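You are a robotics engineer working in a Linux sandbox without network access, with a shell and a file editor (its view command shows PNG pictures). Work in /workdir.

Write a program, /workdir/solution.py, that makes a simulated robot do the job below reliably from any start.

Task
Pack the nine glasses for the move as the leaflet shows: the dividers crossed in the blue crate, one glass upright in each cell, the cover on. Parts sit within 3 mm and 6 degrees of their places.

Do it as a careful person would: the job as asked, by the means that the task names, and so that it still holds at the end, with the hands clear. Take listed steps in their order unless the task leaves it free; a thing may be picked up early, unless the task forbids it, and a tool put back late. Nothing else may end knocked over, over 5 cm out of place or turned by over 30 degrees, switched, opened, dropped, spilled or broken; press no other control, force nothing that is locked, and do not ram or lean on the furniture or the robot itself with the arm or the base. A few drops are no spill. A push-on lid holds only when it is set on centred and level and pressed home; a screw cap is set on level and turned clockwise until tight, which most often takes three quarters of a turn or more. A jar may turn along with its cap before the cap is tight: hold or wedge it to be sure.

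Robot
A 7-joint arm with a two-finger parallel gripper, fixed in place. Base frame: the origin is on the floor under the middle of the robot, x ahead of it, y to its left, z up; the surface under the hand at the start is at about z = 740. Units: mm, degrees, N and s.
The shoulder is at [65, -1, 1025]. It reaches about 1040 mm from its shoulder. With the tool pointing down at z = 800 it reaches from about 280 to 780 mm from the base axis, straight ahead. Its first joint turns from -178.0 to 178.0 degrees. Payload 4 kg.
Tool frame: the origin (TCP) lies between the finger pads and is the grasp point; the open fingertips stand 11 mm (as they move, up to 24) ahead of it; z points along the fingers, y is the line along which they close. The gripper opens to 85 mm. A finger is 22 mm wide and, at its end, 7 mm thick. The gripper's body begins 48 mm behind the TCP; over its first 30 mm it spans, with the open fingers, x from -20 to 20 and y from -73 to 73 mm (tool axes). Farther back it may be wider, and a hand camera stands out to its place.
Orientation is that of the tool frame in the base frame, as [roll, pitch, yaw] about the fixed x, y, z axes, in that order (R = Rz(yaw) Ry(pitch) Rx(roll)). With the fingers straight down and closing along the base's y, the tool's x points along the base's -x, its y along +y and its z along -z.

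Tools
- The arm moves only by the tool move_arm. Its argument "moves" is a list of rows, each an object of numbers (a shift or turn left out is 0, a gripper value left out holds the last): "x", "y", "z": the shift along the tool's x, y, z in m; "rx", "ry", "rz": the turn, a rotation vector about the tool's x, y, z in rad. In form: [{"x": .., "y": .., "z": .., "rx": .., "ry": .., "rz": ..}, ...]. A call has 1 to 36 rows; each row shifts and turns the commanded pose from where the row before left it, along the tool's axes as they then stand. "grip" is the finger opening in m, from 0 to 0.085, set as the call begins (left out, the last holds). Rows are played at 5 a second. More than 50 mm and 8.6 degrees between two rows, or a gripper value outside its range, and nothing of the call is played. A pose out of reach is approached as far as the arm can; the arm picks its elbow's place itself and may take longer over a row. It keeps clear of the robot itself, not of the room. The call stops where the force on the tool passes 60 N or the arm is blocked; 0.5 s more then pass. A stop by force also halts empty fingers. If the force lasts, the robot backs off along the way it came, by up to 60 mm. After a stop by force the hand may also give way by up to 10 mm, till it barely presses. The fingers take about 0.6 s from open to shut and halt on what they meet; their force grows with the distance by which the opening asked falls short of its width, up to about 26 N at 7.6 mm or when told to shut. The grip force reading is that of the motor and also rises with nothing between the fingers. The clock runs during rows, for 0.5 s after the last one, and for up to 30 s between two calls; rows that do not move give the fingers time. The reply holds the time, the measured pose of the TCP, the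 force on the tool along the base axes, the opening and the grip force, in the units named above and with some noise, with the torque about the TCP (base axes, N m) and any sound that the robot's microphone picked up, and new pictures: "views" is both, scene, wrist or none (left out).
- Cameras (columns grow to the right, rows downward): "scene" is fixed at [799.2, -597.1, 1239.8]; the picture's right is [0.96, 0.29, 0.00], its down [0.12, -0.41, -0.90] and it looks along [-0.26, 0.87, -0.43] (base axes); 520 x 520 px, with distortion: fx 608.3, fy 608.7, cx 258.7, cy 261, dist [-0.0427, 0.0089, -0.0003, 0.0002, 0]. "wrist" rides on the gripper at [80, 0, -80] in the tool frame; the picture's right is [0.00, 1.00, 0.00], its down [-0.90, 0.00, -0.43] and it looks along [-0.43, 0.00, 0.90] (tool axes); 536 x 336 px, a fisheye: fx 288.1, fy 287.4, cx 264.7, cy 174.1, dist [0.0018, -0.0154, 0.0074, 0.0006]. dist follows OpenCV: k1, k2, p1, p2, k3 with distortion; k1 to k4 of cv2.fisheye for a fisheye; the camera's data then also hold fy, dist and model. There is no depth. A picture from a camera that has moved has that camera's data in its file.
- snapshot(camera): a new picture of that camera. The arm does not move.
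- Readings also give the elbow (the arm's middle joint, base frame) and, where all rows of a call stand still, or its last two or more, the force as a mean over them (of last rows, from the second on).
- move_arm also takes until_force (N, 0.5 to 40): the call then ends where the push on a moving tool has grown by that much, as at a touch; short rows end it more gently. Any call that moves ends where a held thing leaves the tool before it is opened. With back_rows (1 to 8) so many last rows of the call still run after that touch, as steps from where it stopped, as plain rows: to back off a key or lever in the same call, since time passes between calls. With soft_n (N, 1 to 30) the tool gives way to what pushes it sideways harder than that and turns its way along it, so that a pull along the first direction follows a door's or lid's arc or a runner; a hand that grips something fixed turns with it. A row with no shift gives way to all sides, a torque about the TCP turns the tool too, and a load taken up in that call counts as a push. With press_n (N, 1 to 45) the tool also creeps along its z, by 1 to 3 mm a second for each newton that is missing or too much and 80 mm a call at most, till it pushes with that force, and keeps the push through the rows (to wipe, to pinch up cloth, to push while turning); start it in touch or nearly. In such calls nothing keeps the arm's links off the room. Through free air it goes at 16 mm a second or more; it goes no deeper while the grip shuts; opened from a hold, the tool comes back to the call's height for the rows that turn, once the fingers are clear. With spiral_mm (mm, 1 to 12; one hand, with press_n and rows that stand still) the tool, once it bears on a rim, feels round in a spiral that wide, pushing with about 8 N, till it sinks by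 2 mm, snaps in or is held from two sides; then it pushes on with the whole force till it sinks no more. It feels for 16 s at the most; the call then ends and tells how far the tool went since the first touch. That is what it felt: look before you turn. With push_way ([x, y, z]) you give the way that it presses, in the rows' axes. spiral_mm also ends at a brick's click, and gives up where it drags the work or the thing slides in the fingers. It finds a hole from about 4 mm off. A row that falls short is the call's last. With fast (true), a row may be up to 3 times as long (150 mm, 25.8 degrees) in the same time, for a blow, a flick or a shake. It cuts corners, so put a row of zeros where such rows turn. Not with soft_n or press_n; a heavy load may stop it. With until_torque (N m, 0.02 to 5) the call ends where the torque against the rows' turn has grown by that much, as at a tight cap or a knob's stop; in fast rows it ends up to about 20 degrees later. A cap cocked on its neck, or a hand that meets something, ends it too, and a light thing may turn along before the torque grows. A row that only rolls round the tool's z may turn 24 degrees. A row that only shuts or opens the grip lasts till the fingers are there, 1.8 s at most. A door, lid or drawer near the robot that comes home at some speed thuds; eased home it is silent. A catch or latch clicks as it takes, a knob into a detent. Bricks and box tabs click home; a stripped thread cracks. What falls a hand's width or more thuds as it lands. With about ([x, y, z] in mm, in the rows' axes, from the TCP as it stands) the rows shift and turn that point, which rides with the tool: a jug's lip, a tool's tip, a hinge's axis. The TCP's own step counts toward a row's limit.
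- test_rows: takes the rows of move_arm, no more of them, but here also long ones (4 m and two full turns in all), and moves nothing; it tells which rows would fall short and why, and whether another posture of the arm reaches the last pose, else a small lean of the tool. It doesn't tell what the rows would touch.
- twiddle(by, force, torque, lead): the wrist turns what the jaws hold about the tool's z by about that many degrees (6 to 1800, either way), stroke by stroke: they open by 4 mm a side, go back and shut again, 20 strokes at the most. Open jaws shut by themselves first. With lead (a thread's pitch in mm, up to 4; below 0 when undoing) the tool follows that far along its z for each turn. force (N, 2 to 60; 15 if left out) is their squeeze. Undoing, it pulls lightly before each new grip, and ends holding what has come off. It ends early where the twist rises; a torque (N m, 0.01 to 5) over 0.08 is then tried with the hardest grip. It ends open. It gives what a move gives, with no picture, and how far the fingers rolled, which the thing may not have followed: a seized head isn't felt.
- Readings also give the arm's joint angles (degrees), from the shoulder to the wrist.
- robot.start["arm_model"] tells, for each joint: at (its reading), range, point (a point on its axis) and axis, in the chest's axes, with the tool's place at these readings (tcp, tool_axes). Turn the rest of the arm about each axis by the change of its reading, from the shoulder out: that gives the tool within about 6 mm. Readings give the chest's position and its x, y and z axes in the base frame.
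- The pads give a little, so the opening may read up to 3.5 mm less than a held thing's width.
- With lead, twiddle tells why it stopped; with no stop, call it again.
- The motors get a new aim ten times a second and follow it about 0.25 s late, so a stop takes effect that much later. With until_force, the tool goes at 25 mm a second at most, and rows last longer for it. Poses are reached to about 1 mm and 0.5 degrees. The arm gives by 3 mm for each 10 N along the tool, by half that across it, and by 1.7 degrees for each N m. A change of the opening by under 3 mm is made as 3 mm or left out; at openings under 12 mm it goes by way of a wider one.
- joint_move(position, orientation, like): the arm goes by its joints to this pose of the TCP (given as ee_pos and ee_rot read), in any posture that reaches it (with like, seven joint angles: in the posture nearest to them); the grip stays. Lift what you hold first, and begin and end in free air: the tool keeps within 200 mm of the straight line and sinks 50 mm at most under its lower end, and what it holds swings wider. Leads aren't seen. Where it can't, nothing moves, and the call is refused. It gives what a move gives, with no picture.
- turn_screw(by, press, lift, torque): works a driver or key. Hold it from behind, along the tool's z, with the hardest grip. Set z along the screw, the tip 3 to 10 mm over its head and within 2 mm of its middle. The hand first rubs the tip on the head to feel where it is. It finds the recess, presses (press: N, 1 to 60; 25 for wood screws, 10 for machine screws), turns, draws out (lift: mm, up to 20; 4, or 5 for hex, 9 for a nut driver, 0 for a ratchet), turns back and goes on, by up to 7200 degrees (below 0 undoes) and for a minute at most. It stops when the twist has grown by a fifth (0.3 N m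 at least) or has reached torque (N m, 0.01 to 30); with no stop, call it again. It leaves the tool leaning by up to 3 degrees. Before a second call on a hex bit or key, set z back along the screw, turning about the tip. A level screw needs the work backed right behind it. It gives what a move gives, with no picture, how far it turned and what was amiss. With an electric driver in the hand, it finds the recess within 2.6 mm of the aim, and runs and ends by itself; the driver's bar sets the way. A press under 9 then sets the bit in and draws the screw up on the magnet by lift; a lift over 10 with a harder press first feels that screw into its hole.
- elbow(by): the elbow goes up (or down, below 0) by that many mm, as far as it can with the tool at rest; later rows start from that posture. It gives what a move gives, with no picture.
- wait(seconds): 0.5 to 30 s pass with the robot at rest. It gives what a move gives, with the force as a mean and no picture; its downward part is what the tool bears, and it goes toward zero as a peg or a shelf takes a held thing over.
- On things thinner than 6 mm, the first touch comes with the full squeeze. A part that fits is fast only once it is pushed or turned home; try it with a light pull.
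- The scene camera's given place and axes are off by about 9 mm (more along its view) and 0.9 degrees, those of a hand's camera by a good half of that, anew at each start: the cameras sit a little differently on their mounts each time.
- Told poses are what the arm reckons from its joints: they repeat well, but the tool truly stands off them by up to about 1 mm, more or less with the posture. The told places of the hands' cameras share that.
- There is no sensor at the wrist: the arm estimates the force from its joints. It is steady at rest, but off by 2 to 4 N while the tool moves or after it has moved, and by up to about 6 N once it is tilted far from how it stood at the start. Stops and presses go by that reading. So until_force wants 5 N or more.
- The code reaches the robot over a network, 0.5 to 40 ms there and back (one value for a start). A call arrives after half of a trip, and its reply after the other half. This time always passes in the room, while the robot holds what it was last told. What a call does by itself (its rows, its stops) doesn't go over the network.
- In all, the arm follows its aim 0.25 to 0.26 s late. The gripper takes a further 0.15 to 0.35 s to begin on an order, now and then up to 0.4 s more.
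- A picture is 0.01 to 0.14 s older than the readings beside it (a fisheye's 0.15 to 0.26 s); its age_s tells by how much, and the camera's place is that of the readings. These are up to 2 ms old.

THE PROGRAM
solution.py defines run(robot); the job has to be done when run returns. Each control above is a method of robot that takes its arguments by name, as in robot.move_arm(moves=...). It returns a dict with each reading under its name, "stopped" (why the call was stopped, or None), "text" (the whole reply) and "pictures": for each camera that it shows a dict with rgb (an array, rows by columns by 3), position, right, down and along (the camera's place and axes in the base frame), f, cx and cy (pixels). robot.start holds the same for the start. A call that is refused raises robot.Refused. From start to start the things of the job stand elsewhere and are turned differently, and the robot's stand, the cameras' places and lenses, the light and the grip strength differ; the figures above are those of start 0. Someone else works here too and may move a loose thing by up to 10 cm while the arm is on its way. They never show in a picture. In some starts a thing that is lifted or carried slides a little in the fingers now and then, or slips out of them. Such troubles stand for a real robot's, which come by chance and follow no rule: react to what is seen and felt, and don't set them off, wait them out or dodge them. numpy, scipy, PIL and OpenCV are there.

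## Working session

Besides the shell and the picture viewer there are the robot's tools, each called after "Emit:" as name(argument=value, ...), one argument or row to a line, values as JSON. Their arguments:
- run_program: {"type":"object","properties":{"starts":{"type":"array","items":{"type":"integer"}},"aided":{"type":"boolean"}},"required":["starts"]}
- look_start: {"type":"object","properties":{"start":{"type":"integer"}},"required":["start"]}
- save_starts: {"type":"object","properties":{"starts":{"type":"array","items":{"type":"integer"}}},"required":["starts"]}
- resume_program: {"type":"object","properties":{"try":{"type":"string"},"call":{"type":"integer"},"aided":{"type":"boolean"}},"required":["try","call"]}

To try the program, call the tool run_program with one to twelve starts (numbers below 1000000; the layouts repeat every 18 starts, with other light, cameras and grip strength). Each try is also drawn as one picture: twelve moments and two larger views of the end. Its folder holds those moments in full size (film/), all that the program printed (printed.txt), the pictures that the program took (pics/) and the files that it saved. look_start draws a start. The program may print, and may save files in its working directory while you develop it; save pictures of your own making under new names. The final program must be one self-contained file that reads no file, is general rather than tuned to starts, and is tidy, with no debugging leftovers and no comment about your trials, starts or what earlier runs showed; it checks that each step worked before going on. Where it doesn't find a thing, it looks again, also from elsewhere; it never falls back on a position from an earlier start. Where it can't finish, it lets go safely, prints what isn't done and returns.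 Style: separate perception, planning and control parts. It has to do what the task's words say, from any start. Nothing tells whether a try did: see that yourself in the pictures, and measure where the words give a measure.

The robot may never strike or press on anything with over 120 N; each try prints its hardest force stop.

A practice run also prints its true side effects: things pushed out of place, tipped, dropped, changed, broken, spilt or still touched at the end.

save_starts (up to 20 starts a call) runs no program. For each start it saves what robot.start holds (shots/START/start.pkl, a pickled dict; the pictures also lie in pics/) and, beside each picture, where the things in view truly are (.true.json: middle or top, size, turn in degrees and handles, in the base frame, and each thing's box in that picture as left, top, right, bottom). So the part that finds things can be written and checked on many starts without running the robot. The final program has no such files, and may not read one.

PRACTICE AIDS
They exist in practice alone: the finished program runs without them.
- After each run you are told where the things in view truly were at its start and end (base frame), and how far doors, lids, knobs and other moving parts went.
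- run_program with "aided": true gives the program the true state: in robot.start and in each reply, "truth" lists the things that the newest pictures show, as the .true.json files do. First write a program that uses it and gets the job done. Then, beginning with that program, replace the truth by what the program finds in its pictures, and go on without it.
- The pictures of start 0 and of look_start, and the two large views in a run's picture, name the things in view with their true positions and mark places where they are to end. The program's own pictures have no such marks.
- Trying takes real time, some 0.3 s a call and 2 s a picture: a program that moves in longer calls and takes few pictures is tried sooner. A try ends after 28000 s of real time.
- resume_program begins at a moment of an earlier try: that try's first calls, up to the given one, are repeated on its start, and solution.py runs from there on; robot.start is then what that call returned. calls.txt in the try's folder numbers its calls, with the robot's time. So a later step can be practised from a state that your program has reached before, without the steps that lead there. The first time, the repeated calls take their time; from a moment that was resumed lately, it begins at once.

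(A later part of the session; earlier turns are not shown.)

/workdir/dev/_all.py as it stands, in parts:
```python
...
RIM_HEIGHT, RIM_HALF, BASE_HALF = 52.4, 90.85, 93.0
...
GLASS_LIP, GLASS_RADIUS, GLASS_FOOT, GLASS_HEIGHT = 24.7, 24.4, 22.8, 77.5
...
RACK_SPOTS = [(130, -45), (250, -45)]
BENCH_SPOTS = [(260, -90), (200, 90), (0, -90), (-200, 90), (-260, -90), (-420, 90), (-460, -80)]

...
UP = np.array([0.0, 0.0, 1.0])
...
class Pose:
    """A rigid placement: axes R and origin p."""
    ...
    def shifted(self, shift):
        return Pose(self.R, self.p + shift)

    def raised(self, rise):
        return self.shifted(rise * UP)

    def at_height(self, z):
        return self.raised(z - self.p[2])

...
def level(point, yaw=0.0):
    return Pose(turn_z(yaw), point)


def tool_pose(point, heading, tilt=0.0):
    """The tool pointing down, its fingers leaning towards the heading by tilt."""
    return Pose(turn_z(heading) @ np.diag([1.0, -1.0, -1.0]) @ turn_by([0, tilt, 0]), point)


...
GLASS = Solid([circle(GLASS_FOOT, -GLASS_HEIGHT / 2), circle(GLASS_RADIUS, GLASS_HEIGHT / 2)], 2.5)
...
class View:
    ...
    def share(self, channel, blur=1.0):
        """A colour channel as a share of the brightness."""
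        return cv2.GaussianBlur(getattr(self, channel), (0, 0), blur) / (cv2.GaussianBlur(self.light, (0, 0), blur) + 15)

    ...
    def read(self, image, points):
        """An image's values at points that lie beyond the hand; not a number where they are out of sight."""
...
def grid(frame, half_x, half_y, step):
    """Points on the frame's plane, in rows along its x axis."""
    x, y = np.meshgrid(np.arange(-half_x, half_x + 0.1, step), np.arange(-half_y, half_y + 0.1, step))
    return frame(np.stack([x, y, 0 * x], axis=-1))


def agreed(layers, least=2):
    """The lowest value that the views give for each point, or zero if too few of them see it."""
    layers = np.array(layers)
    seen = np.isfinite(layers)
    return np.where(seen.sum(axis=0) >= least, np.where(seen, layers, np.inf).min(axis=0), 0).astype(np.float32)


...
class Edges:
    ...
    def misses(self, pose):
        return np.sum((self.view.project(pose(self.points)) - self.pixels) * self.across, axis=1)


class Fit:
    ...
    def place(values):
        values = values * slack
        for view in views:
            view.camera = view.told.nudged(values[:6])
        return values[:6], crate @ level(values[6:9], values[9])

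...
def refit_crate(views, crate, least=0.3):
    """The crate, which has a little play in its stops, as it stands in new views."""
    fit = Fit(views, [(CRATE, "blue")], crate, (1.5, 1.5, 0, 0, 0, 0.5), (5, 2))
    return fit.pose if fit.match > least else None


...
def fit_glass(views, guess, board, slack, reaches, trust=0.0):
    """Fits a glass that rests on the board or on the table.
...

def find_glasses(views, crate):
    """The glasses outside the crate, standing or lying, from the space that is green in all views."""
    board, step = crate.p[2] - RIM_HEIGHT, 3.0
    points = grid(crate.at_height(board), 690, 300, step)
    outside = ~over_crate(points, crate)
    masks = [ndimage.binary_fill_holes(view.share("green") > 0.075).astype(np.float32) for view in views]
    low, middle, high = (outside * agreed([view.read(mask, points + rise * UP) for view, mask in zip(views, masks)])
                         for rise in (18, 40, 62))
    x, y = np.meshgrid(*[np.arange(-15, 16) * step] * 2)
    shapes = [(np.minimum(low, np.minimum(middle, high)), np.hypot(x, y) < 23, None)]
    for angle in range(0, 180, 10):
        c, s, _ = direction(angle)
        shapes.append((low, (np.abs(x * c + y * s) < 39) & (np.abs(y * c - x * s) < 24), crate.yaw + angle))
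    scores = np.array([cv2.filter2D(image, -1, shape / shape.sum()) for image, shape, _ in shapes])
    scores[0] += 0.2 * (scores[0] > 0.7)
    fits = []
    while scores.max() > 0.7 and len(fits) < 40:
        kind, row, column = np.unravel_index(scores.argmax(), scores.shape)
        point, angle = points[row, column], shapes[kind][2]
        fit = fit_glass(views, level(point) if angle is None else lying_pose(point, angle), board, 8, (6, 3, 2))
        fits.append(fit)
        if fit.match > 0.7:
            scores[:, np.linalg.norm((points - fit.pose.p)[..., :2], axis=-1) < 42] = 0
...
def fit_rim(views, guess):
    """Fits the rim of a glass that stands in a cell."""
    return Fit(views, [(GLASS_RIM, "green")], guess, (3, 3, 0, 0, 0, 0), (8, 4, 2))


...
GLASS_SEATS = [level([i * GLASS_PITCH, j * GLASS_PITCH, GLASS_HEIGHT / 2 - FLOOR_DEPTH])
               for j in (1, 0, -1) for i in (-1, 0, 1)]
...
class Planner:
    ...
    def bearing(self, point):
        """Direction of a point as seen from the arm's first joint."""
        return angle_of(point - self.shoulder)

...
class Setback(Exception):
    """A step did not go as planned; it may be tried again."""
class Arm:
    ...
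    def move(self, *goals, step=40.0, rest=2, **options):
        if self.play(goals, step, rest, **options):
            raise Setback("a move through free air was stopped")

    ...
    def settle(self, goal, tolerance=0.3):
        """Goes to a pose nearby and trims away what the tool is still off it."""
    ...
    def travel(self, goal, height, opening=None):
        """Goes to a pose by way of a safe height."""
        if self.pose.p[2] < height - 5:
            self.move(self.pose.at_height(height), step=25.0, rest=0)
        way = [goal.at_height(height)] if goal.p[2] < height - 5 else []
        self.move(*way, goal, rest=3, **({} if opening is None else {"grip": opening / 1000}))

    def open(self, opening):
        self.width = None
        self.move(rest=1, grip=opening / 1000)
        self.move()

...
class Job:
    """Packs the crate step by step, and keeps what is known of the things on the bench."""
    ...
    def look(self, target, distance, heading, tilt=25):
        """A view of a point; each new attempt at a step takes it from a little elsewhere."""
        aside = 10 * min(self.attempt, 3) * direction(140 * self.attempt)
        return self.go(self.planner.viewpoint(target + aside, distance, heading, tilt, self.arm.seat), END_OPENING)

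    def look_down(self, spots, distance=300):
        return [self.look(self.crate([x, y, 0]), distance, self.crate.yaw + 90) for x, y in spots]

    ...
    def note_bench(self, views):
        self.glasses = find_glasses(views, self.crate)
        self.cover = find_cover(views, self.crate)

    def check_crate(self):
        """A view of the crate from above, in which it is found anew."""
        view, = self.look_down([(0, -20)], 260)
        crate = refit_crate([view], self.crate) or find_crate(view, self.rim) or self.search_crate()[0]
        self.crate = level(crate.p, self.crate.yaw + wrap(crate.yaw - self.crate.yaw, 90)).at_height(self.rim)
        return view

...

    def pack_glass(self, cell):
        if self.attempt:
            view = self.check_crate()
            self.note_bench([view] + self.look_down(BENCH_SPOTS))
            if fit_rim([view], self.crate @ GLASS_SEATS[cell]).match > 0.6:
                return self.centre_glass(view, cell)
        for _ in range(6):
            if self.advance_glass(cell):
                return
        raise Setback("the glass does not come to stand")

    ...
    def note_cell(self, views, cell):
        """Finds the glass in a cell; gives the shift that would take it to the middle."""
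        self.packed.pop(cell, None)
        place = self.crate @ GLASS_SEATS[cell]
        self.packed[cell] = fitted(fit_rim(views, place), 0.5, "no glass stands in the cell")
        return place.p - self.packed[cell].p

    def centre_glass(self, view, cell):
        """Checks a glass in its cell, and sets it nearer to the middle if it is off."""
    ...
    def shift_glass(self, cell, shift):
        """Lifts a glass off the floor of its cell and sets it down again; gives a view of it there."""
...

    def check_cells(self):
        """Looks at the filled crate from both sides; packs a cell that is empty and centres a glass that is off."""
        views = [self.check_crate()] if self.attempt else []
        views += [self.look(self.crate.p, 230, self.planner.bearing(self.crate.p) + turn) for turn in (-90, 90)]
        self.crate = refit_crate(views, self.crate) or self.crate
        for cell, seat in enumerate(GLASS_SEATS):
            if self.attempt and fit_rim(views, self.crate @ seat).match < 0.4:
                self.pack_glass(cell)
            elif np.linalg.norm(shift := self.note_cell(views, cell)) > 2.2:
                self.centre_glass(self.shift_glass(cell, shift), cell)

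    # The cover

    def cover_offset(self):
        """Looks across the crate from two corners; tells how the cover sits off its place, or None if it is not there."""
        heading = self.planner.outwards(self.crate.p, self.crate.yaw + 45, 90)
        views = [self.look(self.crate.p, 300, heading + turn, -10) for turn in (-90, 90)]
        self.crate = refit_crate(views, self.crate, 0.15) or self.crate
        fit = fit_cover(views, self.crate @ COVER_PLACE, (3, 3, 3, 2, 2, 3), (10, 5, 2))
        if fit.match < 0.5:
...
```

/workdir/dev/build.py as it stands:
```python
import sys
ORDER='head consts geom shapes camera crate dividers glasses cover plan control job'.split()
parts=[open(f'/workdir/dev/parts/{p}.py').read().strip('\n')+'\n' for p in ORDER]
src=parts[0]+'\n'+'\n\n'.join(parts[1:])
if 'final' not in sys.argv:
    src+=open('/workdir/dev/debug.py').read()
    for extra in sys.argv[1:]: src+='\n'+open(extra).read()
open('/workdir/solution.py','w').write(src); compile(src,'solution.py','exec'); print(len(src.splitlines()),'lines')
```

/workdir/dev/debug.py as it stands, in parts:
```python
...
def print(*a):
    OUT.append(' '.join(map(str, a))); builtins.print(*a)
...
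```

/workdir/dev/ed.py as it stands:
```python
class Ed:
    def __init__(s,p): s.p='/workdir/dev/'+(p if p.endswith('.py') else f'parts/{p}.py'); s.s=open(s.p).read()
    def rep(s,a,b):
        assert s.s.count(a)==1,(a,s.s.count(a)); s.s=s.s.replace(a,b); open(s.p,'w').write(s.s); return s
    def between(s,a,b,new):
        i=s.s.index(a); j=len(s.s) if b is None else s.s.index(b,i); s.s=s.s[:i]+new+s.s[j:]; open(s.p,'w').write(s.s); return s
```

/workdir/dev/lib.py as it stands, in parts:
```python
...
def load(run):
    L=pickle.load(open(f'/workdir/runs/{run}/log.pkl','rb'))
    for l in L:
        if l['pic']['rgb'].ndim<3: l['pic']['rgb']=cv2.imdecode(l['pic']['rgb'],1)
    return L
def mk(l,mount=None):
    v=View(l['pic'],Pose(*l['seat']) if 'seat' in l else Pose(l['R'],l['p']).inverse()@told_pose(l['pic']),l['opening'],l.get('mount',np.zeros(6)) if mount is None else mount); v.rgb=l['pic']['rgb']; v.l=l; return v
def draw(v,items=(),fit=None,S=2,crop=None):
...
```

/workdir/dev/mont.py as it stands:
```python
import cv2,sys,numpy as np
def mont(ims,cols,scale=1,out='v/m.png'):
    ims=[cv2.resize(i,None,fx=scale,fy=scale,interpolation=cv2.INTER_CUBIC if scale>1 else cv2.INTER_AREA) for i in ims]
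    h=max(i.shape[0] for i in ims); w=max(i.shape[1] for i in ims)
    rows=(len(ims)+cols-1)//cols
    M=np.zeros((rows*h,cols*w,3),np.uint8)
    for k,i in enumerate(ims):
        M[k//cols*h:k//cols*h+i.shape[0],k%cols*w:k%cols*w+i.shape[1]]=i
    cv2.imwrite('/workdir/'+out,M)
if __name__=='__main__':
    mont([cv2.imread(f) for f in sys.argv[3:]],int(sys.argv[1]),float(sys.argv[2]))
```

View /workdir/v/m.png

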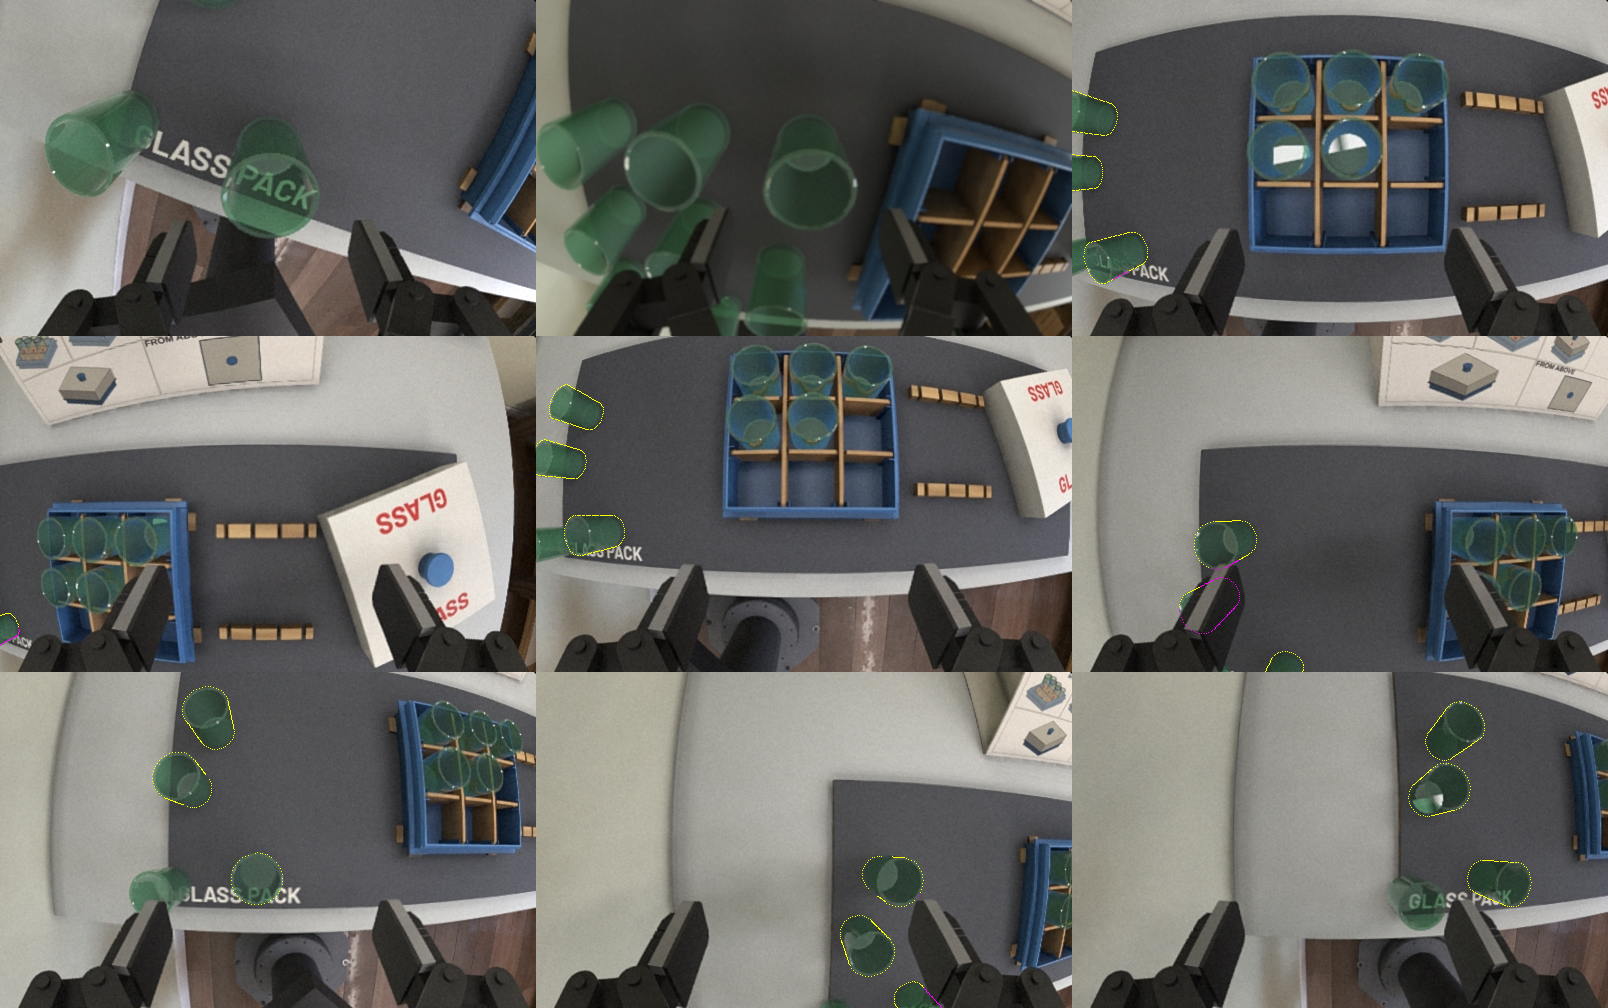

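```bash
cd /workdir/dev; cat > t_miss.py <<'EOF'
from lib import *
ims=[]
for r,idx,c,P in [('010_start18',[8,9,1]+list(range(10,17)),17,(-387,-139)),('010_start18',list(range(59,67)),66,(-387,-139)),('010_start15',[8,9,1]+list(range(10,17)),17,(-253,-31))]:
    L=load(r); C=Pose(*L[c]['crate']); vs=[mk(L[i],L[c]['mount']) for i in idx]; board=C.p[2]-RIM_HEIGHT
    g=level(C([*P,0])).at_height(board+GLASS_HEIGHT/2)
    f=fit_glass(vs,g,board,8,(6,3,2)); print(r,f.match,[(round(float(np.sum(np.exp(-.5*e.misses(f.pose)**2)))),e.expected) for e in f.edges])
    pts=grid(level(C([*P,0]),C.yaw).at_height(board),21,21,3); disc=np.linalg.norm(pts-pts[7,7],axis=-1)<23
    masks=[ndimage.binary_fill_holes(v.share("green") > 0.075).astype(np.float32) for v in vs]
    for rise in (18,40,62):
        ls=[v.read(m,pts+rise*UP) for v,m in zip(vs,masks)]
        print('  ',rise,agreed(ls)[disc].mean().round(2),[(round(float(np.isfinite(l[disc]).mean()),1),round(float(np.nanmean(l[disc])),2)) if np.isfinite(l[disc]).any() else '-' for l in ls])
    if r.endswith('15'):
        for v,m in list(zip(vs,masks))[-8:]:
            im=draw(v,[(GLASS,f.pose)],S=1); im[m>0]=im[m>0]//2+np.array([0,0,120],np.uint8); ims.append(im)
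mont(ims[:1]+ims[3:],3,1)
EOF
python t_miss.py
```

```text
010_start18 0.7056225858910422 [(0, 0), (0, 0), (0, 0), (0, 0), (0, 0), (35, 66), (0, 0), (74, 84), (8, 12), (39, 59)]
   18 0.94 ['-', '-', '-', '-', '-', (1.0, 0.99), '-', (0.6, 0.97), '-', (1.0, 0.96)]
   40 0.93 ['-', '-', '-', '-', '-', (0.9, 1.0), '-', (0.5, 0.97), '-', (1.0, 0.98)]
   62 0.57 ['-', '-', '-', '-', '-', (0.2, 1.0), '-', (0.5, 1.0), '-', (1.0, 1.0)]
010_start18 0.7171091254944877 [(23, 48), (0, 0), (0, 0), (47, 72), (0, 0), (76, 91), (11, 14), (60, 78)]
   18 0.96 [(0.9, 0.99), '-', '-', (1.0, 1.0), '-', (0.7, 0.98), '-', (1.0, 0.97)]
   40 0.98 [(0.2, 1.0), '-', '-', (1.0, 1.0), '-', (0.6, 0.99), '-', (1.0, 0.98)]
   62 0.66 ['-', '-', '-', (0.4, 1.0), '-', (0.4, 1.0), '-', (1.0, 1.0)]
010_start15 0.6725434075366946 [(32, 66), (0, 0), (58, 85), (0, 0), (29, 43), (74, 110), (88, 110), (32, 48), (5, 17), (77, 110)]
   18 0.7 [(1.0, 1.0), '-', (0.9, 1.0), '-', (0.7, 1.0), (1.0, 1.0), (1.0, 1.0), (1.0, 0.7), '-', (1.0, 1.0)]
   40 0.72 [(0.9, 1.0), '-', (0.8, 1.0), '-', (0.0, 1.0), (1.0, 1.0), (1.0, 1.0), (1.0, 0.73), '-', (1.0, 1.0)]
   62 0.79 [(0.1, 1.0), '-', (0.7, 1.0), '-', '-', (1.0, 1.0), (1.0, 1.0), (1.0, 0.79), '-', (1.0, 1.0)]
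```

View /workdir/v/m.png

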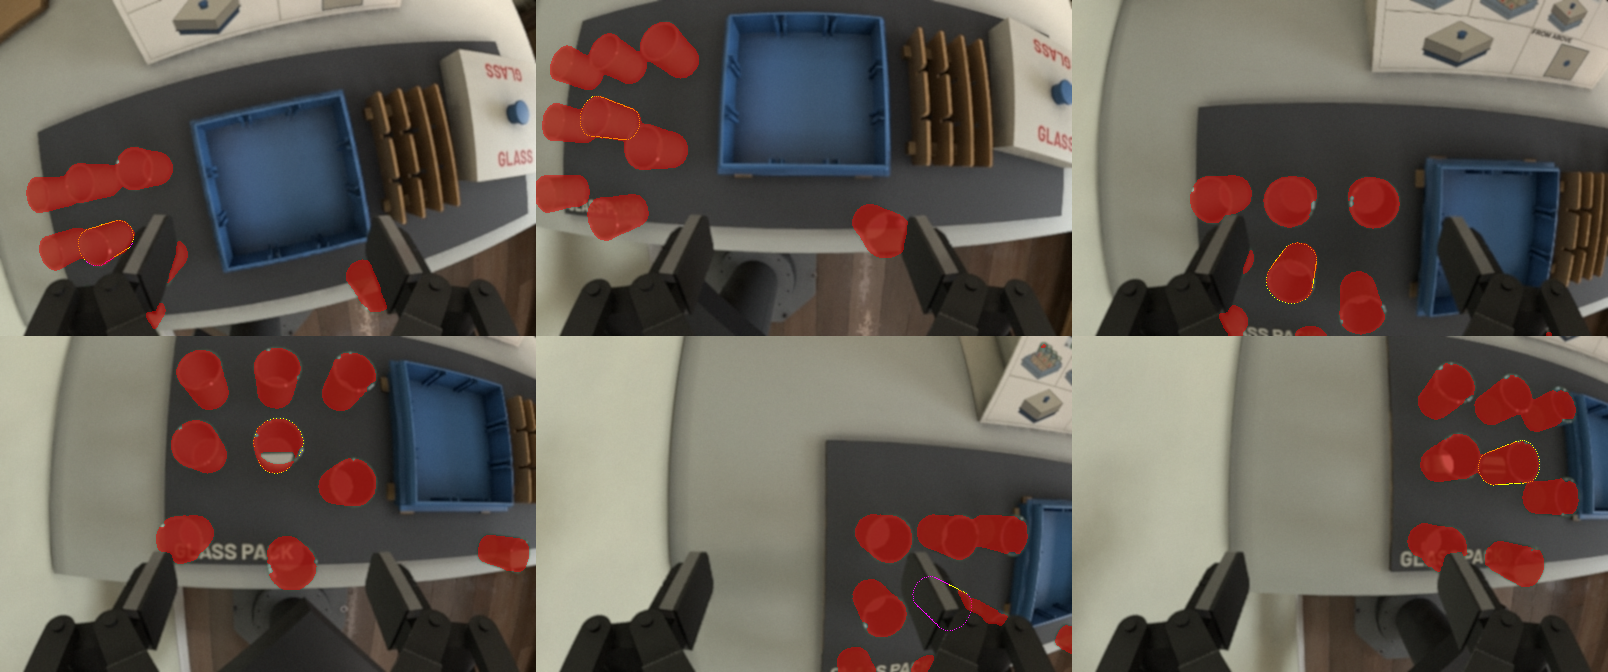

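```bash
cd /workdir/dev; python - <<'EOF'
from ed import Ed
g=Ed('glasses')
g.rep('''    masks = [ndimage.binary_fill_holes(view.share("green") > 0.075).astype(np.float32) for view in views]
    low, middle, high = (outside * agreed([view.read(mask, points + rise * UP) for view, mask in zip(views, masks)])
                         for rise in (18, 40, 62))
''','''    masks = [(view, glass_mask(view)) for view in views]
    low, middle, high = (outside * agreed([view.read(mask, points + rise * UP) for view, mask in masks], least)
                         for rise, least in ((18, 2), (40, 2), (62, 1)))
''')
g.rep('''def find_glasses(''','''def glass_mask(view):
    """Where a view shows green glass, with the highlights on it filled in."""
    green = (view.share("green") > 0.075).astype(np.uint8)
    closed = cv2.morphologyEx(green, cv2.MORPH_CLOSE, np.ones((5, 5), np.uint8))
    return ndimage.binary_fill_holes(closed).astype(np.float32)


def find_glasses(''')
g.rep('scores[0] += 0.2 * (scores[0] > 0.7)','scores[0] += 0.2 * (scores[0] > 0.6)')
Ed('consts').rep('[(260, -90), (200, 90), (0, -90), (-200, 90), (-260, -90), (-420, 90), (-460, -80)]','[(260, -90), (200, 90), (0, -110), (-200, 90), (-260, -110), (-420, 90), (-460, -100)]')
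j=Ed('job')
j.between('    def pack_glass(','        for _ in range(6):','''    def recount(self):
        """Looks anew which cells hold a glass, and where the other glasses are."""
        view = self.check_crate()
        fits = {cell: fit_rim([view], self.crate @ seat) for cell, seat in enumerate(GLASS_SEATS)}
        self.packed = {cell: fit.pose for cell, fit in fits.items() if fit.match > 0.55}
        self.note_bench([view] + self.look_down(BENCH_SPOTS))

    def pack_glass(self, cell):
        if self.attempt:
            self.recount()
        if cell in self.packed:
            return self.centre_glass(self.check_crate(), cell)
''')
j.between('    def check_cells(','    # The cover','''    def check_cells(self):
        """Looks at the filled crate from both sides; packs a cell that is empty and centres a glass that is off."""
        if self.attempt:
            self.recount()
        for cell in range(len(GLASS_SEATS)):
            if cell not in self.packed:
                self.fill_cell(cell)
        views = [self.look(self.crate.p, 230, self.planner.bearing(self.crate.p) + turn) for turn in (-90, 90)]
        self.crate = refit_crate(views, self.crate) or self.crate
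        shifts = [self.note_cell(views, cell) for cell in range(len(GLASS_SEATS))]
        for cell, shift in enumerate(shifts):
            if np.linalg.norm(shift) > 2.2:
                self.centre_glass(self.shift_glass(cell, shift), cell)

''')
j.rep('''            return self.centre_glass(self.check_crate(), cell)
        for _ in range(6):''','''            self.centre_glass(self.check_crate(), cell)
        else:
            self.fill_cell(cell)

    def fill_cell(self, cell):
        for _ in range(6):''')
j.rep('''        self.packed.pop(cell, None)
''','')
EOF
python t_miss.py; timeout 500 python t_survey.py 010
```

```text
010_start18 0.7056225858910422 [(0, 0), (0, 0), (0, 0), (0, 0), (0, 0), (35, 66), (0, 0), (74, 84), (8, 12), (39, 59)]
   18 0.94 ['-', '-', '-', '-', '-', (1.0, 0.99), '-', (0.6, 0.97), '-', (1.0, 0.96)]
   40 0.93 ['-', '-', '-', '-', '-', (0.9, 1.0), '-', (0.5, 0.97), '-', (1.0, 0.98)]
   62 0.57 ['-', '-', '-', '-', '-', (0.2, 1.0), '-', (0.5, 1.0), '-', (1.0, 1.0)]
010_start18 0.7171091254944877 [(23, 48), (0, 0), (0, 0), (47, 72), (0, 0), (76, 91), (11, 14), (60, 78)]
   18 0.96 [(0.9, 0.99), '-', '-', (1.0, 1.0), '-', (0.7, 0.98), '-', (1.0, 0.97)]
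   40 0.98 [(0.2, 1.0), '-', '-', (1.0, 1.0), '-', (0.6, 0.99), '-', (1.0, 0.98)]
   62 0.66 ['-', '-', '-', (0.4, 1.0), '-', (0.4, 1.0), '-', (1.0, 1.0)]
010_start15 0.6725434075366946 [(32, 66), (0, 0), (58, 85), (0, 0), (29, 43), (74, 110), (88, 110), (32, 48), (5, 17), (77, 110)]
   18 0.7 [(1.0, 1.0), '-', (0.9, 1.0), '-', (0.7, 1.0), (1.0, 1.0), (1.0, 1.0), (1.0, 0.7), '-', (1.0, 1.0)]
   40 0.72 [(0.9, 1.0), '-', (0.8, 1.0), '-', (0.0, 1.0), (1.0, 1.0), (1.0, 1.0), (1.0, 0.73), '-', (1.0, 1.0)]
   62 0.79 [(0.1, 1.0), '-', (0.7, 1.0), '-', '-', (1.0, 1.0), (1.0, 1.0), (1.0, 0.79), '-', (1.0, 1.0)]
010_start11 8 9 9 maxerr 1.1  min match 0.66 t 6.6 [135]
010_start13 8 9 9 maxerr 2.1  min match 0.72 t 3.4 []
010_start15 8 8 9 maxerr 84.4 BAD min match 0.7 t 3.5 []
010_start15 34 9 9 maxerr 2.6  min match 0.69 t 4.0 []
010_start16 8 9 9 maxerr 3.2  min match 0.7 t 3.7 [137]
010_start16 56 5 5 maxerr 2.9  min match 0.82 t 2.4 [137]
010_start16 80 3 3 maxerr 3.0  min match 0.86 t 2.1 [136]
010_start17 8 9 9 maxerr 1.6  min match 0.7 t 4.6 []
010_start18 8 9 9 maxerr 2.0  min match 0.67 t 5.6 []
010_start18 59 4 4 maxerr 1.7  min match 0.72 t 2.0 []
010_start18 68 4 4 maxerr 2.1  min match 0.65 t 3.1 []
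010_start20 8 9 9 maxerr 1.1  min match 0.69 t 7.3 [132, 127, 132]
010_start20 74 3 3 maxerr 1.2  min match 0.84 t 2.8 [132, 133, -45]
010_start26 8 9 9 maxerr 1.5  min match 0.77 t 3.6 [134]
010_start26 34 9 9 maxerr 1.6  min match 0.75 t 3.1 [134]
```

```bash
cd /workdir/dev; cat > inj1.py <<'EOF'
_align, _carry, DONE = Job.align, Job.carry, set()
def once(self, name):
    if self.steps[0][0] == name and name not in DONE:
        DONE.add(name); print('INJECT', name); return True
def bad_align(self, seat, held, hover, measure, in_crate=True):
    goal = _align(self, seat, held, hover, measure, in_crate); place = self.crate @ seat; d = None
    if once(self, 'divider 2'): d = 6 * place.R[:, 0]
    if once(self, 'divider 3'): d = -6 * place.R[:, 0]
    if once(self, 'glass 2'): d = np.array([9.0, 0, 0])
    if once(self, 'glass 5'): d = np.array([0, 14.0, 0])
    if once(self, 'the cover'): d = np.array([9.0, 0, 0])
    if d is not None: goal = goal.shifted(d); self.arm.settle(goal.raised(hover))
    return goal
def bad_carry(self, goal):
    arm = self.arm
    if once(self, 'glass 6'):
        arm.move(arm.pose.raised(self.origin[2])); arm.open(66); raise Setback('INJECTED drop')
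    if once(self, 'glass 7'):
        arm.move(arm.pose.raised(self.origin[2])); h = self.planner.bearing(arm.pose.p) + 70 * np.sin(self.crate.p[0])
        p = self.crate([-250, -10, 0]); p[2] = self.board + 75
        arm.travel(tool_pose(p, h, 35), arm.pose.p[2]); arm.open(85); arm.move(rest=10); raise Setback('INJECTED topple')
    _carry(self, goal)
Job.align, Job.carry = bad_align, bad_carry
EOF
python build.py inj1.py
```

```text
1459 lines
```

Emit:
run_program(
  starts=[21,23,28,31],
  aided=true,
)

```text
start 21: the program ran to its end; ended at 1071 s after 713 calls; force stops 0; side effects: none; picture: runs/011_start21/film.png
truly, at the start (base frame, mm): card divider middle [646.0, 69.0, 777.0], turned 45.0 degrees; card divider middle [667.0, 47.0, 777.0], turned 45.0 degrees; card divider middle [689.0, 25.0, 777.0], turned 45.0 degrees; card divider middle [711.0, 3.0, 777.0], turned 45.0 degrees; juice glass middle [238.0, 323.0, 791.0], turned -152.0 degrees; juice glass middle [282.0, 407.0, 791.0], turned -135.0 degrees; juice glass middle [345.0, 444.0, 791.0], turned -45.0 degrees; juice glass middle [286.0, 266.0, 791.0], turned -45.0 degrees; juice glass middle [345.0, 325.0, 791.0], turned -45.0 degrees; juice glass middle [404.0, 385.0, 791.0], turned -45.0 degrees; juice glass middle [489.0, 18.0, 791.0], turned 60.0 degrees; juice glass middle [396.0, 250.0, 791.0], turned 143.0 degrees; juice glass middle [464.0, 325.0, 791.0], turned -45.0 degrees; crate cover middle [811.0, -135.0, 794.0], turned -176.0 degrees; glass crate middle [544.0, 170.0, 779.0], turned -45.0 degrees; black work board middle [569.0, 145.0, 754.0], turned -45.0 degrees
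truly, at the end (base frame, mm): crate cover middle [545.0, 170.0, 828.0], turned -135.0 degrees; glass crate middle [545.0, 170.0, 779.0], turned -45.0 degrees; black work board middle [569.0, 145.0, 754.0], turned -45.0 degrees; leaflet middle [753.0, 441.0, 873.0], turned -45.0 degrees
INJECT divider 2
divider 2: the part does not go all the way down
INJECT divider 3
divider 3: the part does not go all the way down
INJECT glass 2
glass 2: the part does not go all the way down
glass 4: the glass is not between the fingers
INJECT glass 5
glass 5: the part does not go all the way down
glass 6: the glass is not between the fingers
INJECT glass 6
glass 6: INJECTED drop
INJECT glass 7
glass 7: INJECTED topple
INJECT the cover
the cover: the part does not go all the way down
The crate is packed.
time 1070.8 j7 161.0 pics 179

start 23: the program ran to its end; ended at 462 s after 319 calls; force stops 0; side effects: none; picture: runs/011_start23/film.png
truly, at the start (base frame, mm): card divider middle [504.0, 210.0, 777.0], turned 45.0 degrees; card divider middle [526.0, 188.0, 777.0], turned 45.0 degrees; card divider middle [548.0, 166.0, 777.0], turned 45.0 degrees; card divider middle [570.0, 144.0, 777.0], turned 45.0 degrees; juice glass middle [62.0, 464.0, 791.0], turned 146.0 degrees; juice glass middle [122.0, 548.0, 791.0], turned -128.0 degrees; juice glass middle [204.0, 586.0, 791.0], turned -45.0 degrees; juice glass middle [134.0, 382.0, 791.0], turned -55.0 degrees; juice glass middle [195.0, 448.0, 791.0], turned -81.0 degrees; juice glass middle [263.0, 526.0, 791.0], turned -45.0 degrees; juice glass middle [215.0, 262.0, 791.0], turned 92.0 degrees; juice glass middle [281.0, 199.0, 791.0], turned -134.0 degrees; juice glass middle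 [322.0, 467.0, 791.0], turned -45.0 degrees; crate cover middle [684.0, 36.0, 794.0], turned 73.0 degrees; glass crate middle [403.0, 311.0, 779.0], turned -45.0 degrees; black work board middle [428.0, 286.0, 754.0], turned -45.0 degrees
truly, at the end (base frame, mm): card divider middle [424.0, 332.0, 782.0], turned -45.0 degrees; card divider middle [382.0, 290.0, 782.0], turned -45.0 degrees; card divider middle [529.0, 187.0, 770.0], turned 42.0 degrees; card divider middle [423.0, 290.0, 782.0], turned -135.0 degrees; juice glass middle [62.0, 464.0, 791.0], turned 146.0 degrees; juice glass middle [122.0, 548.0, 791.0], turned -128.0 degrees; juice glass middle [204.0, 586.0, 791.0], turned -45.0 degrees; juice glass middle [134.0, 382.0, 791.0], turned -55.0 degrees; juice glass middle [195.0, 448.0, 791.0], turned -81.0 degrees; juice glass middle [263.0, 526.0, 791.0], turned -45.0 degrees; juice glass middle [215.0, 262.0, 791.0], turned 92.0 degrees; juice glass middle [281.0, 199.0, 791.0], turned -134.0 degrees; juice glass middle [322.0, 467.0, 791.0], turned -45.0 degrees; crate cover middle [684.0, 36.0, 794.0], turned 73.0 degrees; glass crate middle [403.0, 311.0, 779.0], turned -45.0 degrees; black work board middle [428.0, 286.0, 754.0], turned -45.0 degrees
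INJECT divider 2
divider 2: the part does not go all the way down
divider 3: the part slipped out of the fingers
INJECT divider 3
divider 3: the part does not go all the way down
divider 4: no such divider is in sight
divider 4: no such divider is in sight
divider 4: no such divider is in sight
divider 4: no such divider is in sight
divider 4: no such divider is in sight
divider 4: no such divider is in sight
divider 4: no such divider is in sight
divider 4: no such divider is in sight
divider 4: no such divider is in sight
divider 4: no such divider is in sight
Not done: divider 4, glass 1, glass 2, glass 3, glass 4, glass 5, glass 6, glass 7, glass 8, glass 9, checking the cells, the cover
time 462.4 j7 140.5 pics 106

start 28: the program ran to its end; ended at 433 s after 317 calls; force stops 0; side effects: glass crate base was pushed out of place; picture: runs/011_start28/film.png
truly, at the start (base frame, mm): card divider middle [610.0, 104.0, 777.0], turned 45.0 degrees; card divider middle [632.0, 82.0, 777.0], turned 45.0 degrees; card divider middle [654.0, 60.0, 777.0], turned 45.0 degrees; card divider middle [676.0, 38.0, 777.0], turned 45.0 degrees; juice glass middle [180.0, 376.0, 791.0], turned 49.0 degrees; juice glass middle [224.0, 438.0, 791.0], turned 3.0 degrees; juice glass middle [310.0, 479.0, 791.0], turned -45.0 degrees; juice glass middle [250.0, 301.0, 791.0], turned -45.0 degrees; juice glass middle [310.0, 361.0, 791.0], turned -45.0 degrees; juice glass middle [369.0, 420.0, 791.0], turned -45.0 degrees; juice glass middle [282.0, 213.0, 791.0], turned -22.0 degrees; juice glass middle [369.0, 301.0, 791.0], turned -45.0 degrees; juice glass middle [428.0, 361.0, 791.0], turned -45.0 degrees; crate cover middle [776.0, -73.0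, 794.0], turned 64.0 degrees; glass crate middle [509.0, 205.0, 779.0], turned -45.0 degrees; black work board middle [534.0, 180.0, 754.0], turned -45.0 degrees
truly, at the end (base frame, mm): card divider middle [661.0, 104.0, 815.0], turned -44.0 degrees; card divider middle [619.0, 61.0, 815.0], turned -45.0 degrees; card divider middle [660.0, 63.0, 824.0], turned 46.0 degrees; card divider middle [677.0, 38.0, 777.0], turned 45.0 degrees; juice glass middle [180.0, 376.0, 791.0], turned 49.0 degrees; juice glass middle [224.0, 438.0, 791.0], turned 3.0 degrees; juice glass middle [310.0, 479.0, 791.0], turned -45.0 degrees; juice glass middle [250.0, 301.0, 791.0], turned -45.0 degrees; juice glass middle [310.0, 361.0, 791.0], turned -45.0 degrees; juice glass middle [369.0, 420.0, 791.0], turned -45.0 degrees; juice glass middle [282.0, 213.0, 791.0], turned -22.0 degrees; juice glass middle [369.0, 301.0, 791.0], turned -45.0 degrees; juice glass middle [428.0, 361.0, 791.0], turned -45.0 degrees; crate cover middle [776.0, -73.0, 794.0], turned 63.0 degrees; glass crate middle [641.0, 82.0, 813.0], turned -44.0 degrees; black work board middle [534.0, 180.0, 754.0], turned -45.0 degrees
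INJECT divider 2
divider 2: the part does not go all the way down
INJECT divider 3
divider 3: the part does not go all the way down
divider 3: the part does not go all the way down
divider 3: no such divider is in sight
divider 3: no such divider is in sight
divider 3: no such divider is in sight
divider 3: the divider has moved
divider 3: no such divider is in sight
divider 3: no such divider is in sight
divider 3: no such divider is in sight
divider 3: no such divider is in sight
Not done: divider 3, divider 4, glass 1, glass 2, glass 3, glass 4, glass 5, glass 6, glass 7, glass 8, glass 9, checking the cells, the cover
time 432.8 j7 131.9 pics 108

start 31: the program ran to its end; ended at 1074 s after 726 calls; force stops 0; side effects: none; picture: runs/011_start31/film.png
truly, at the start (base frame, mm): card divider middle [610.0, 245.0, 777.0], turned 45.0 degrees; card divider middle [632.0, 224.0, 777.0], turned 45.0 degrees; card divider middle [654.0, 202.0, 777.0], turned 45.0 degrees; card divider middle [676.0, 180.0, 777.0], turned 45.0 degrees; juice glass middle [155.0, 546.0, 791.0], turned -89.0 degrees; juice glass middle [251.0, 390.0, 791.0], turned -118.0 degrees; juice glass middle [290.0, 674.0, 791.0], turned -50.0 degrees; juice glass middle [216.0, 474.0, 791.0], turned -116.0 degrees; juice glass middle [310.0, 502.0, 791.0], turned -45.0 degrees; juice glass middle [369.0, 562.0, 791.0], turned -45.0 degrees; juice glass middle [431.0, 216.0, 791.0], turned -101.0 degrees; juice glass middle [369.0, 443.0, 791.0], turned -45.0 degrees; juice glass middle [428.0, 502.0, 791.0], turned -45.0 degrees; crate cover middle [778.0, 31.0, 794.0], turned -62.0 degrees; glass crate middle [509.0, 347.0, 779.0], turned -45.0 degrees;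 black work board middle [534.0, 322.0, 754.0], turned -45.0 degrees
truly, at the end (base frame, mm): crate cover middle [509.0, 347.0, 828.0], turned -45.0 degrees; glass crate middle [510.0, 347.0, 779.0], turned -45.0 degrees; black work board middle [534.0, 322.0, 754.0], turned -45.0 degrees; leaflet middle [764.0, 526.0, 873.0], turned -44.0 degrees
INJECT divider 2
divider 2: the part does not go all the way down
INJECT divider 3
divider 3: the part does not go all the way down
INJECT glass 2
INJECT glass 5
glass 5: the part does not go all the way down
INJECT glass 6
glass 6: INJECTED drop
INJECT glass 7
glass 7: INJECTED topple
glass 9: the part slipped out of the fingers
INJECT the cover
the cover: the part does not go all the way down
The crate is packed.
time 1074.2 j7 134.0 pics 169
```

```bash
cd /workdir; for s in 23 28; do echo == $s; sed -n '/INJECT divider 2/,$p' runs/011_start$s/out.txt | grep -v "look/go\|SLOW" | cut -c1-185 | head -42; done; echo; grep -B3 "not between" runs/011_start21/out.txt | grep -v "^--" | grep -B3 "^glass" | cut -c1-190
```

```text
== 23
INJECT divider 2
    call 74 t=126.6 set_divider/lower p=[393.7, 277.6, 825.6] F=[1.2, 1.8, 1.9] op=4.0 stop=stopped in row 9: the force on the tool changed by as much a 
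    call 77 t=130.0 set_divider/lower p=[394.4, 277.3, 825.8] F=[1.4, 1.2, 2.8] op=4.0 stop=stopped in row 3: the force on the tool changed by as much a 
divider 2: the part does not go all the way down
    call 81 t=139.7 let_go p=[534.6, 197.4, 791.7] F=[2.2, 2.9, 4.2] op=4.0 stop=None 
      top 0.00 [0. 0. 0.] 0.0
    #29 call 99 set_divider/go 
      fit 0.86 [the divider has moved] in crate [172.8  -0.1 -27.4] up [0. 0.] - truth [-0.3 -0.3  0.1] tilt 0
    call 103 t=172.0 set_divider/surround p=[534.0, 197.1, 793.8] F=[1.8, 1.2, 2.0] op=18.5 stop=None 
    #30 call 108 set_divider/bad_align/align 
      fit 0.98 [the part does not sit ] in crate [  1.  -29.   34.1] up [0.2 0.1] - truth [-0.2  0.  -0.4] tilt 0
    call 113 t=188.4 set_divider/lower p=[389.6, 281.6, 798.3] F=[0.0, 2.6, 1.2] op=4.0 stop=stopped in row 14: the force on the tool changed by as much  
      top 0.76 [-0.  -0.4 -0.1] 0.3
    #33 call 124 set_divider/go 
      fit 0.89 [the divider has moved] in crate [205.3  -0.2 -27.4] up [0. 0.] - truth [0.  0.5 0.1] tilt 180
    call 126 t=205.9 set_divider/surround p=[556.0, 175.3, 793.3] F=[1.7, 2.0, -0.1] op=18.0 stop=None 
    call 129 t=209.8 set_divider/bad_carry/carry p=[555.9, 175.3, 889.8] F=[1.3, -0.4, -0.8] op=0.0 stop=stopped in row 5: the held thing left the tool; the commande 
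divider 3: the part slipped out of the fingers
      top 0.02 [0.  2.5 6.9] 0.5
    #40 call 146 set_divider/go 
      fit 0.87 [the divider has moved] in crate [234.9  -0.9 -27.4] up [0. 0.] - truth [-0.7  0.8  0.1] tilt 180
    call 151 t=241.4 set_divider/surround p=[561.2, 136.2, 793.4] F=[2.2, 2.6, -1.1] op=18.5 stop=None 
    #41 call 156 set_divider/bad_align/align 
      fit 0.95 [the part does not sit ] in crate [29.   1.  35.1] up [-0.1 -0.1] - truth [ 0.3  0.4 -0.4] tilt 180
INJECT divider 3
    call 165 t=263.0 set_divider/lower p=[435.3, 301.1, 832.7] F=[2.3, 0.7, 1.4] op=4.0 stop=stopped in row 8: the force on the tool changed by as much a 
    call 168 t=266.5 set_divider/lower p=[435.2, 301.4, 832.6] F=[2.2, 2.6, 1.1] op=4.0 stop=stopped in row 4: the force on the tool changed by as much a 
divider 3: the part does not go all the way down
    call 172 t=278.8 let_go p=[560.2, 135.8, 792.2] F=[2.3, -0.6, 5.8] op=4.0 stop=None 
      top 0.02 [ 0.  -3.3 -1.3] 2.6
    #48 call 190 set_divider/go 
      fit 0.84 [the divider has moved] in crate [235.1  -1.9 -27.4] up [0. 0.] - truth [-0.8  0.4  0.1] tilt 180
    call 192 t=313.4 set_divider/surround p=[559.2, 135.7, 794.1] F=[2.8, 1.3, -0.2] op=17.6 stop=None 
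    #49 call 197 set_divider/bad_align/align 
      fit 0.91 [the part does not sit ] in crate [27.6  1.6 35.4] up [-0.2 -0.2] - truth [0.9 0.7 3.9] tilt 177
    call 202 t=331.7 set_divider/lower p=[431.3, 297.3, 802.7] F=[1.6, 1.2, 1.7] op=4.0 stop=stopped in row 14: the force on the tool changed by as much  
      top 0.76 [-0.  -0.4 -0.2] 0.5
divider 4: no such divider is in sight
      top 0.02 [0.  2.4 3.8] 0.7
divider 4: no such divider is in sight
      top 0.02 [ 0.  -4.2 -5.6] 0.5
divider 4: no such divider is in sight
== 28
INJECT divider 2
    call 78 t=128.6 set_divider/lower p=[501.1, 171.9, 835.3] F=[-0.7, 0.9, 0.4] op=4.0 stop=stopped in row 7: the force on the tool changed by as much a 
    call 81 t=132.3 set_divider/lower p=[501.5, 171.3, 830.2] F=[-0.9, 0.3, 0.4] op=4.0 stop=stopped in row 5: the force on the tool changed by as much a 
divider 2: the part does not go all the way down
    call 85 t=142.1 let_go p=[642.9, 92.4, 791.6] F=[2.1, 3.5, 4.5] op=4.0 stop=None 
      top 0.00 [0. 0. 0.] 0.0
    #29 call 103 set_divider/go 
      fit 0.89 [the divider has moved] in crate [173.4   0.9 -27.4] up [0. 0.] - truth [ 0.4  0.2 -0.6] tilt 0
    call 108 t=175.3 set_divider/surround p=[642.9, 92.0, 792.7] F=[-1.0, 1.2, 0.1] op=17.6 stop=None 
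    #30 call 113 set_divider/bad_align/align 
      fit 0.97 [the part does not sit ] in crate [  0.4 -28.5  35.7] up [-0.1 -0.2] - truth [ 0.8 -0.4 -0.5] tilt 0
    call 118 t=191.4 set_divider/lower p=[496.8, 175.2, 797.7] F=[-0.7, 0.9, 1.5] op=4.0 stop=stopped in row 14: the force on the tool changed by as much  
      top 0.76 [0.  0.3 0.8] 0.4
    #33 call 129 set_divider/go 
      fit 0.85 [the divider has moved] in crate [204.5  -0.  -27.4] up [0. 0.] - truth [ 0.6  0.8 -0.6] tilt 180
    call 133 t=211.0 set_divider/surround p=[662.7, 69.6, 792.0] F=[-1.5, 0.6, 0.9] op=18.0 stop=None 
    #34 call 138 set_divider/bad_align/align 
      fit 0.91 [the part does not sit ] in crate [29.4  0.3 36.6] up [0.  0.2] - truth [ 0.9  0.4 -0.6] tilt 180
INJECT divider 3
    call 146 t=227.3 set_divider/lower p=[535.6, 188.9, 827.0] F=[-1.2, 0.1, 1.3] op=4.0 stop=stopped in row 9: the force on the tool changed by as much a 
    call 149 t=230.7 set_divider/lower p=[535.8, 189.7, 826.6] F=[-0.1, 1.1, 1.3] op=4.0 stop=stopped in row 4: the force on the tool changed by as much a 
divider 3: the part does not go all the way down
    call 153 t=238.7 let_go p=[664.1, 68.9, 803.5] F=[-1.7, 0.0, 0.5] op=4.0 stop=stopped in row 13: the force on the tool changed by as much  
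      top 0.02 [0.  2.9 8.7] 0.6
    #41 call 172 set_divider/go 
      fit 0.78 [the divider has moved] in crate [203.5   1.5 -27.4] up [0. 0.] - truth [ 1.2  1.9 -9.6] tilt 173
    call 174 t=264.3 set_divider/surround p=[664.7, 71.4, 793.0] F=[-0.2, 0.0, 0.7] op=18.0 stop=None 
    #42 call 179 set_divider/bad_align/align 
      fit 0.91 [the part does not sit ] in crate [30.9 -0.5 35.9] up [0.4 0.2] - truth [ 1.6  0.6 -5.3] tilt 177
    call 184 t=277.8 set_divider/lower p=[540.2, 194.1, 821.2] F=[0.6, -0.6, -1.1] op=4.0 stop=stopped in row 10: the force on the tool changed by as much  
    call 187 t=281.3 set_divider/lower p=[540.8, 193.2, 820.8] F=[0.6, 0.0, -0.8] op=4.0 stop=stopped in row 4: the force on the tool changed by as much a 
divider 3: the part does not go all the way down
    call 191 t=287.8 let_go p=[667.9, 74.7, 860.1] F=[-3.9, -0.5, 5.4] op=4.8 stop=stopped in row 5: the force on the tool changed by as much a 
    #44 call 198 set_divider/check_crate/search_crate 
      top 0.15 [-0.  -1.7 -5.5] 0.2
divider 3: no such divider is in sight
    #52 call 213 set_divider/check_crate/search_crate 
      top 0.09 [ 0.  -2.1  1.7] 5.8
divider 3: no such divider is in sight
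    #60 call 228 set_divider/check_crate/search_crate 
      top 0.21 [ 0.  -2.  -3.2] 9.2
divider 3: no such divider is in sight

    call 334 t=487.8 pack_glass/fill_cell/advance_glass/insert_glass/take_glass/surround p=[346.0, 326.6, 826.1] F=[0.1, -0.2, 2.1] op=66.2 stop=None 
    #77 call 335 pack_glass/fill_cell/advance_glass/insert_glass/take_glass 
      fit 0.17 [the glass is not betwe] in crate [-251.2  -29.4  -13.6] up [0. 0.] - truth [ 1.   2.3 -0.8] tilt 0
glass 4: the glass is not between the fingers
    call 461 t=673.4 pack_glass/fill_cell/advance_glass/insert_glass/take_glass/surround p=[285.9, 267.8, 826.1] F=[1.0, 1.9, 1.9] op=65.5 stop=None 
    #111 call 462 pack_glass/fill_cell/advance_glass/insert_glass/take_glass 
      fit 0.23 [the glass is not betwe] in crate [-251.7 -113.3  -13.6] up [0. 0.] - truth [ 0.2  2.2 -0.8] tilt 0
glass 6: the glass is not between the fingers
```

```bash
cd /workdir/dev; python - <<'EOF'
from lib import *
ims=[]
for r in ('011_start23','011_start28'):
    L=load(r)
    idx=[i for i,l in enumerate(L) if 'check_crate' in l['tag']][:3]
    idx=[idx[0]+3,idx[1]+3,idx[2]+3] if r.endswith('23') else [idx[0]+3,idx[1]+3,idx[2]]
    if r.endswith('23'): idx+= [i for i,l in enumerate(L) if 'next_divider' in l['tag']][9:12]
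    print(idx)
    ims+=[draw(mk(L[i]),S=1) for i in idx]
mont(ims,3,1)
EOF
```

```text
[26, 37, 45, 55, 56, 57]
[26, 38, 43]
```

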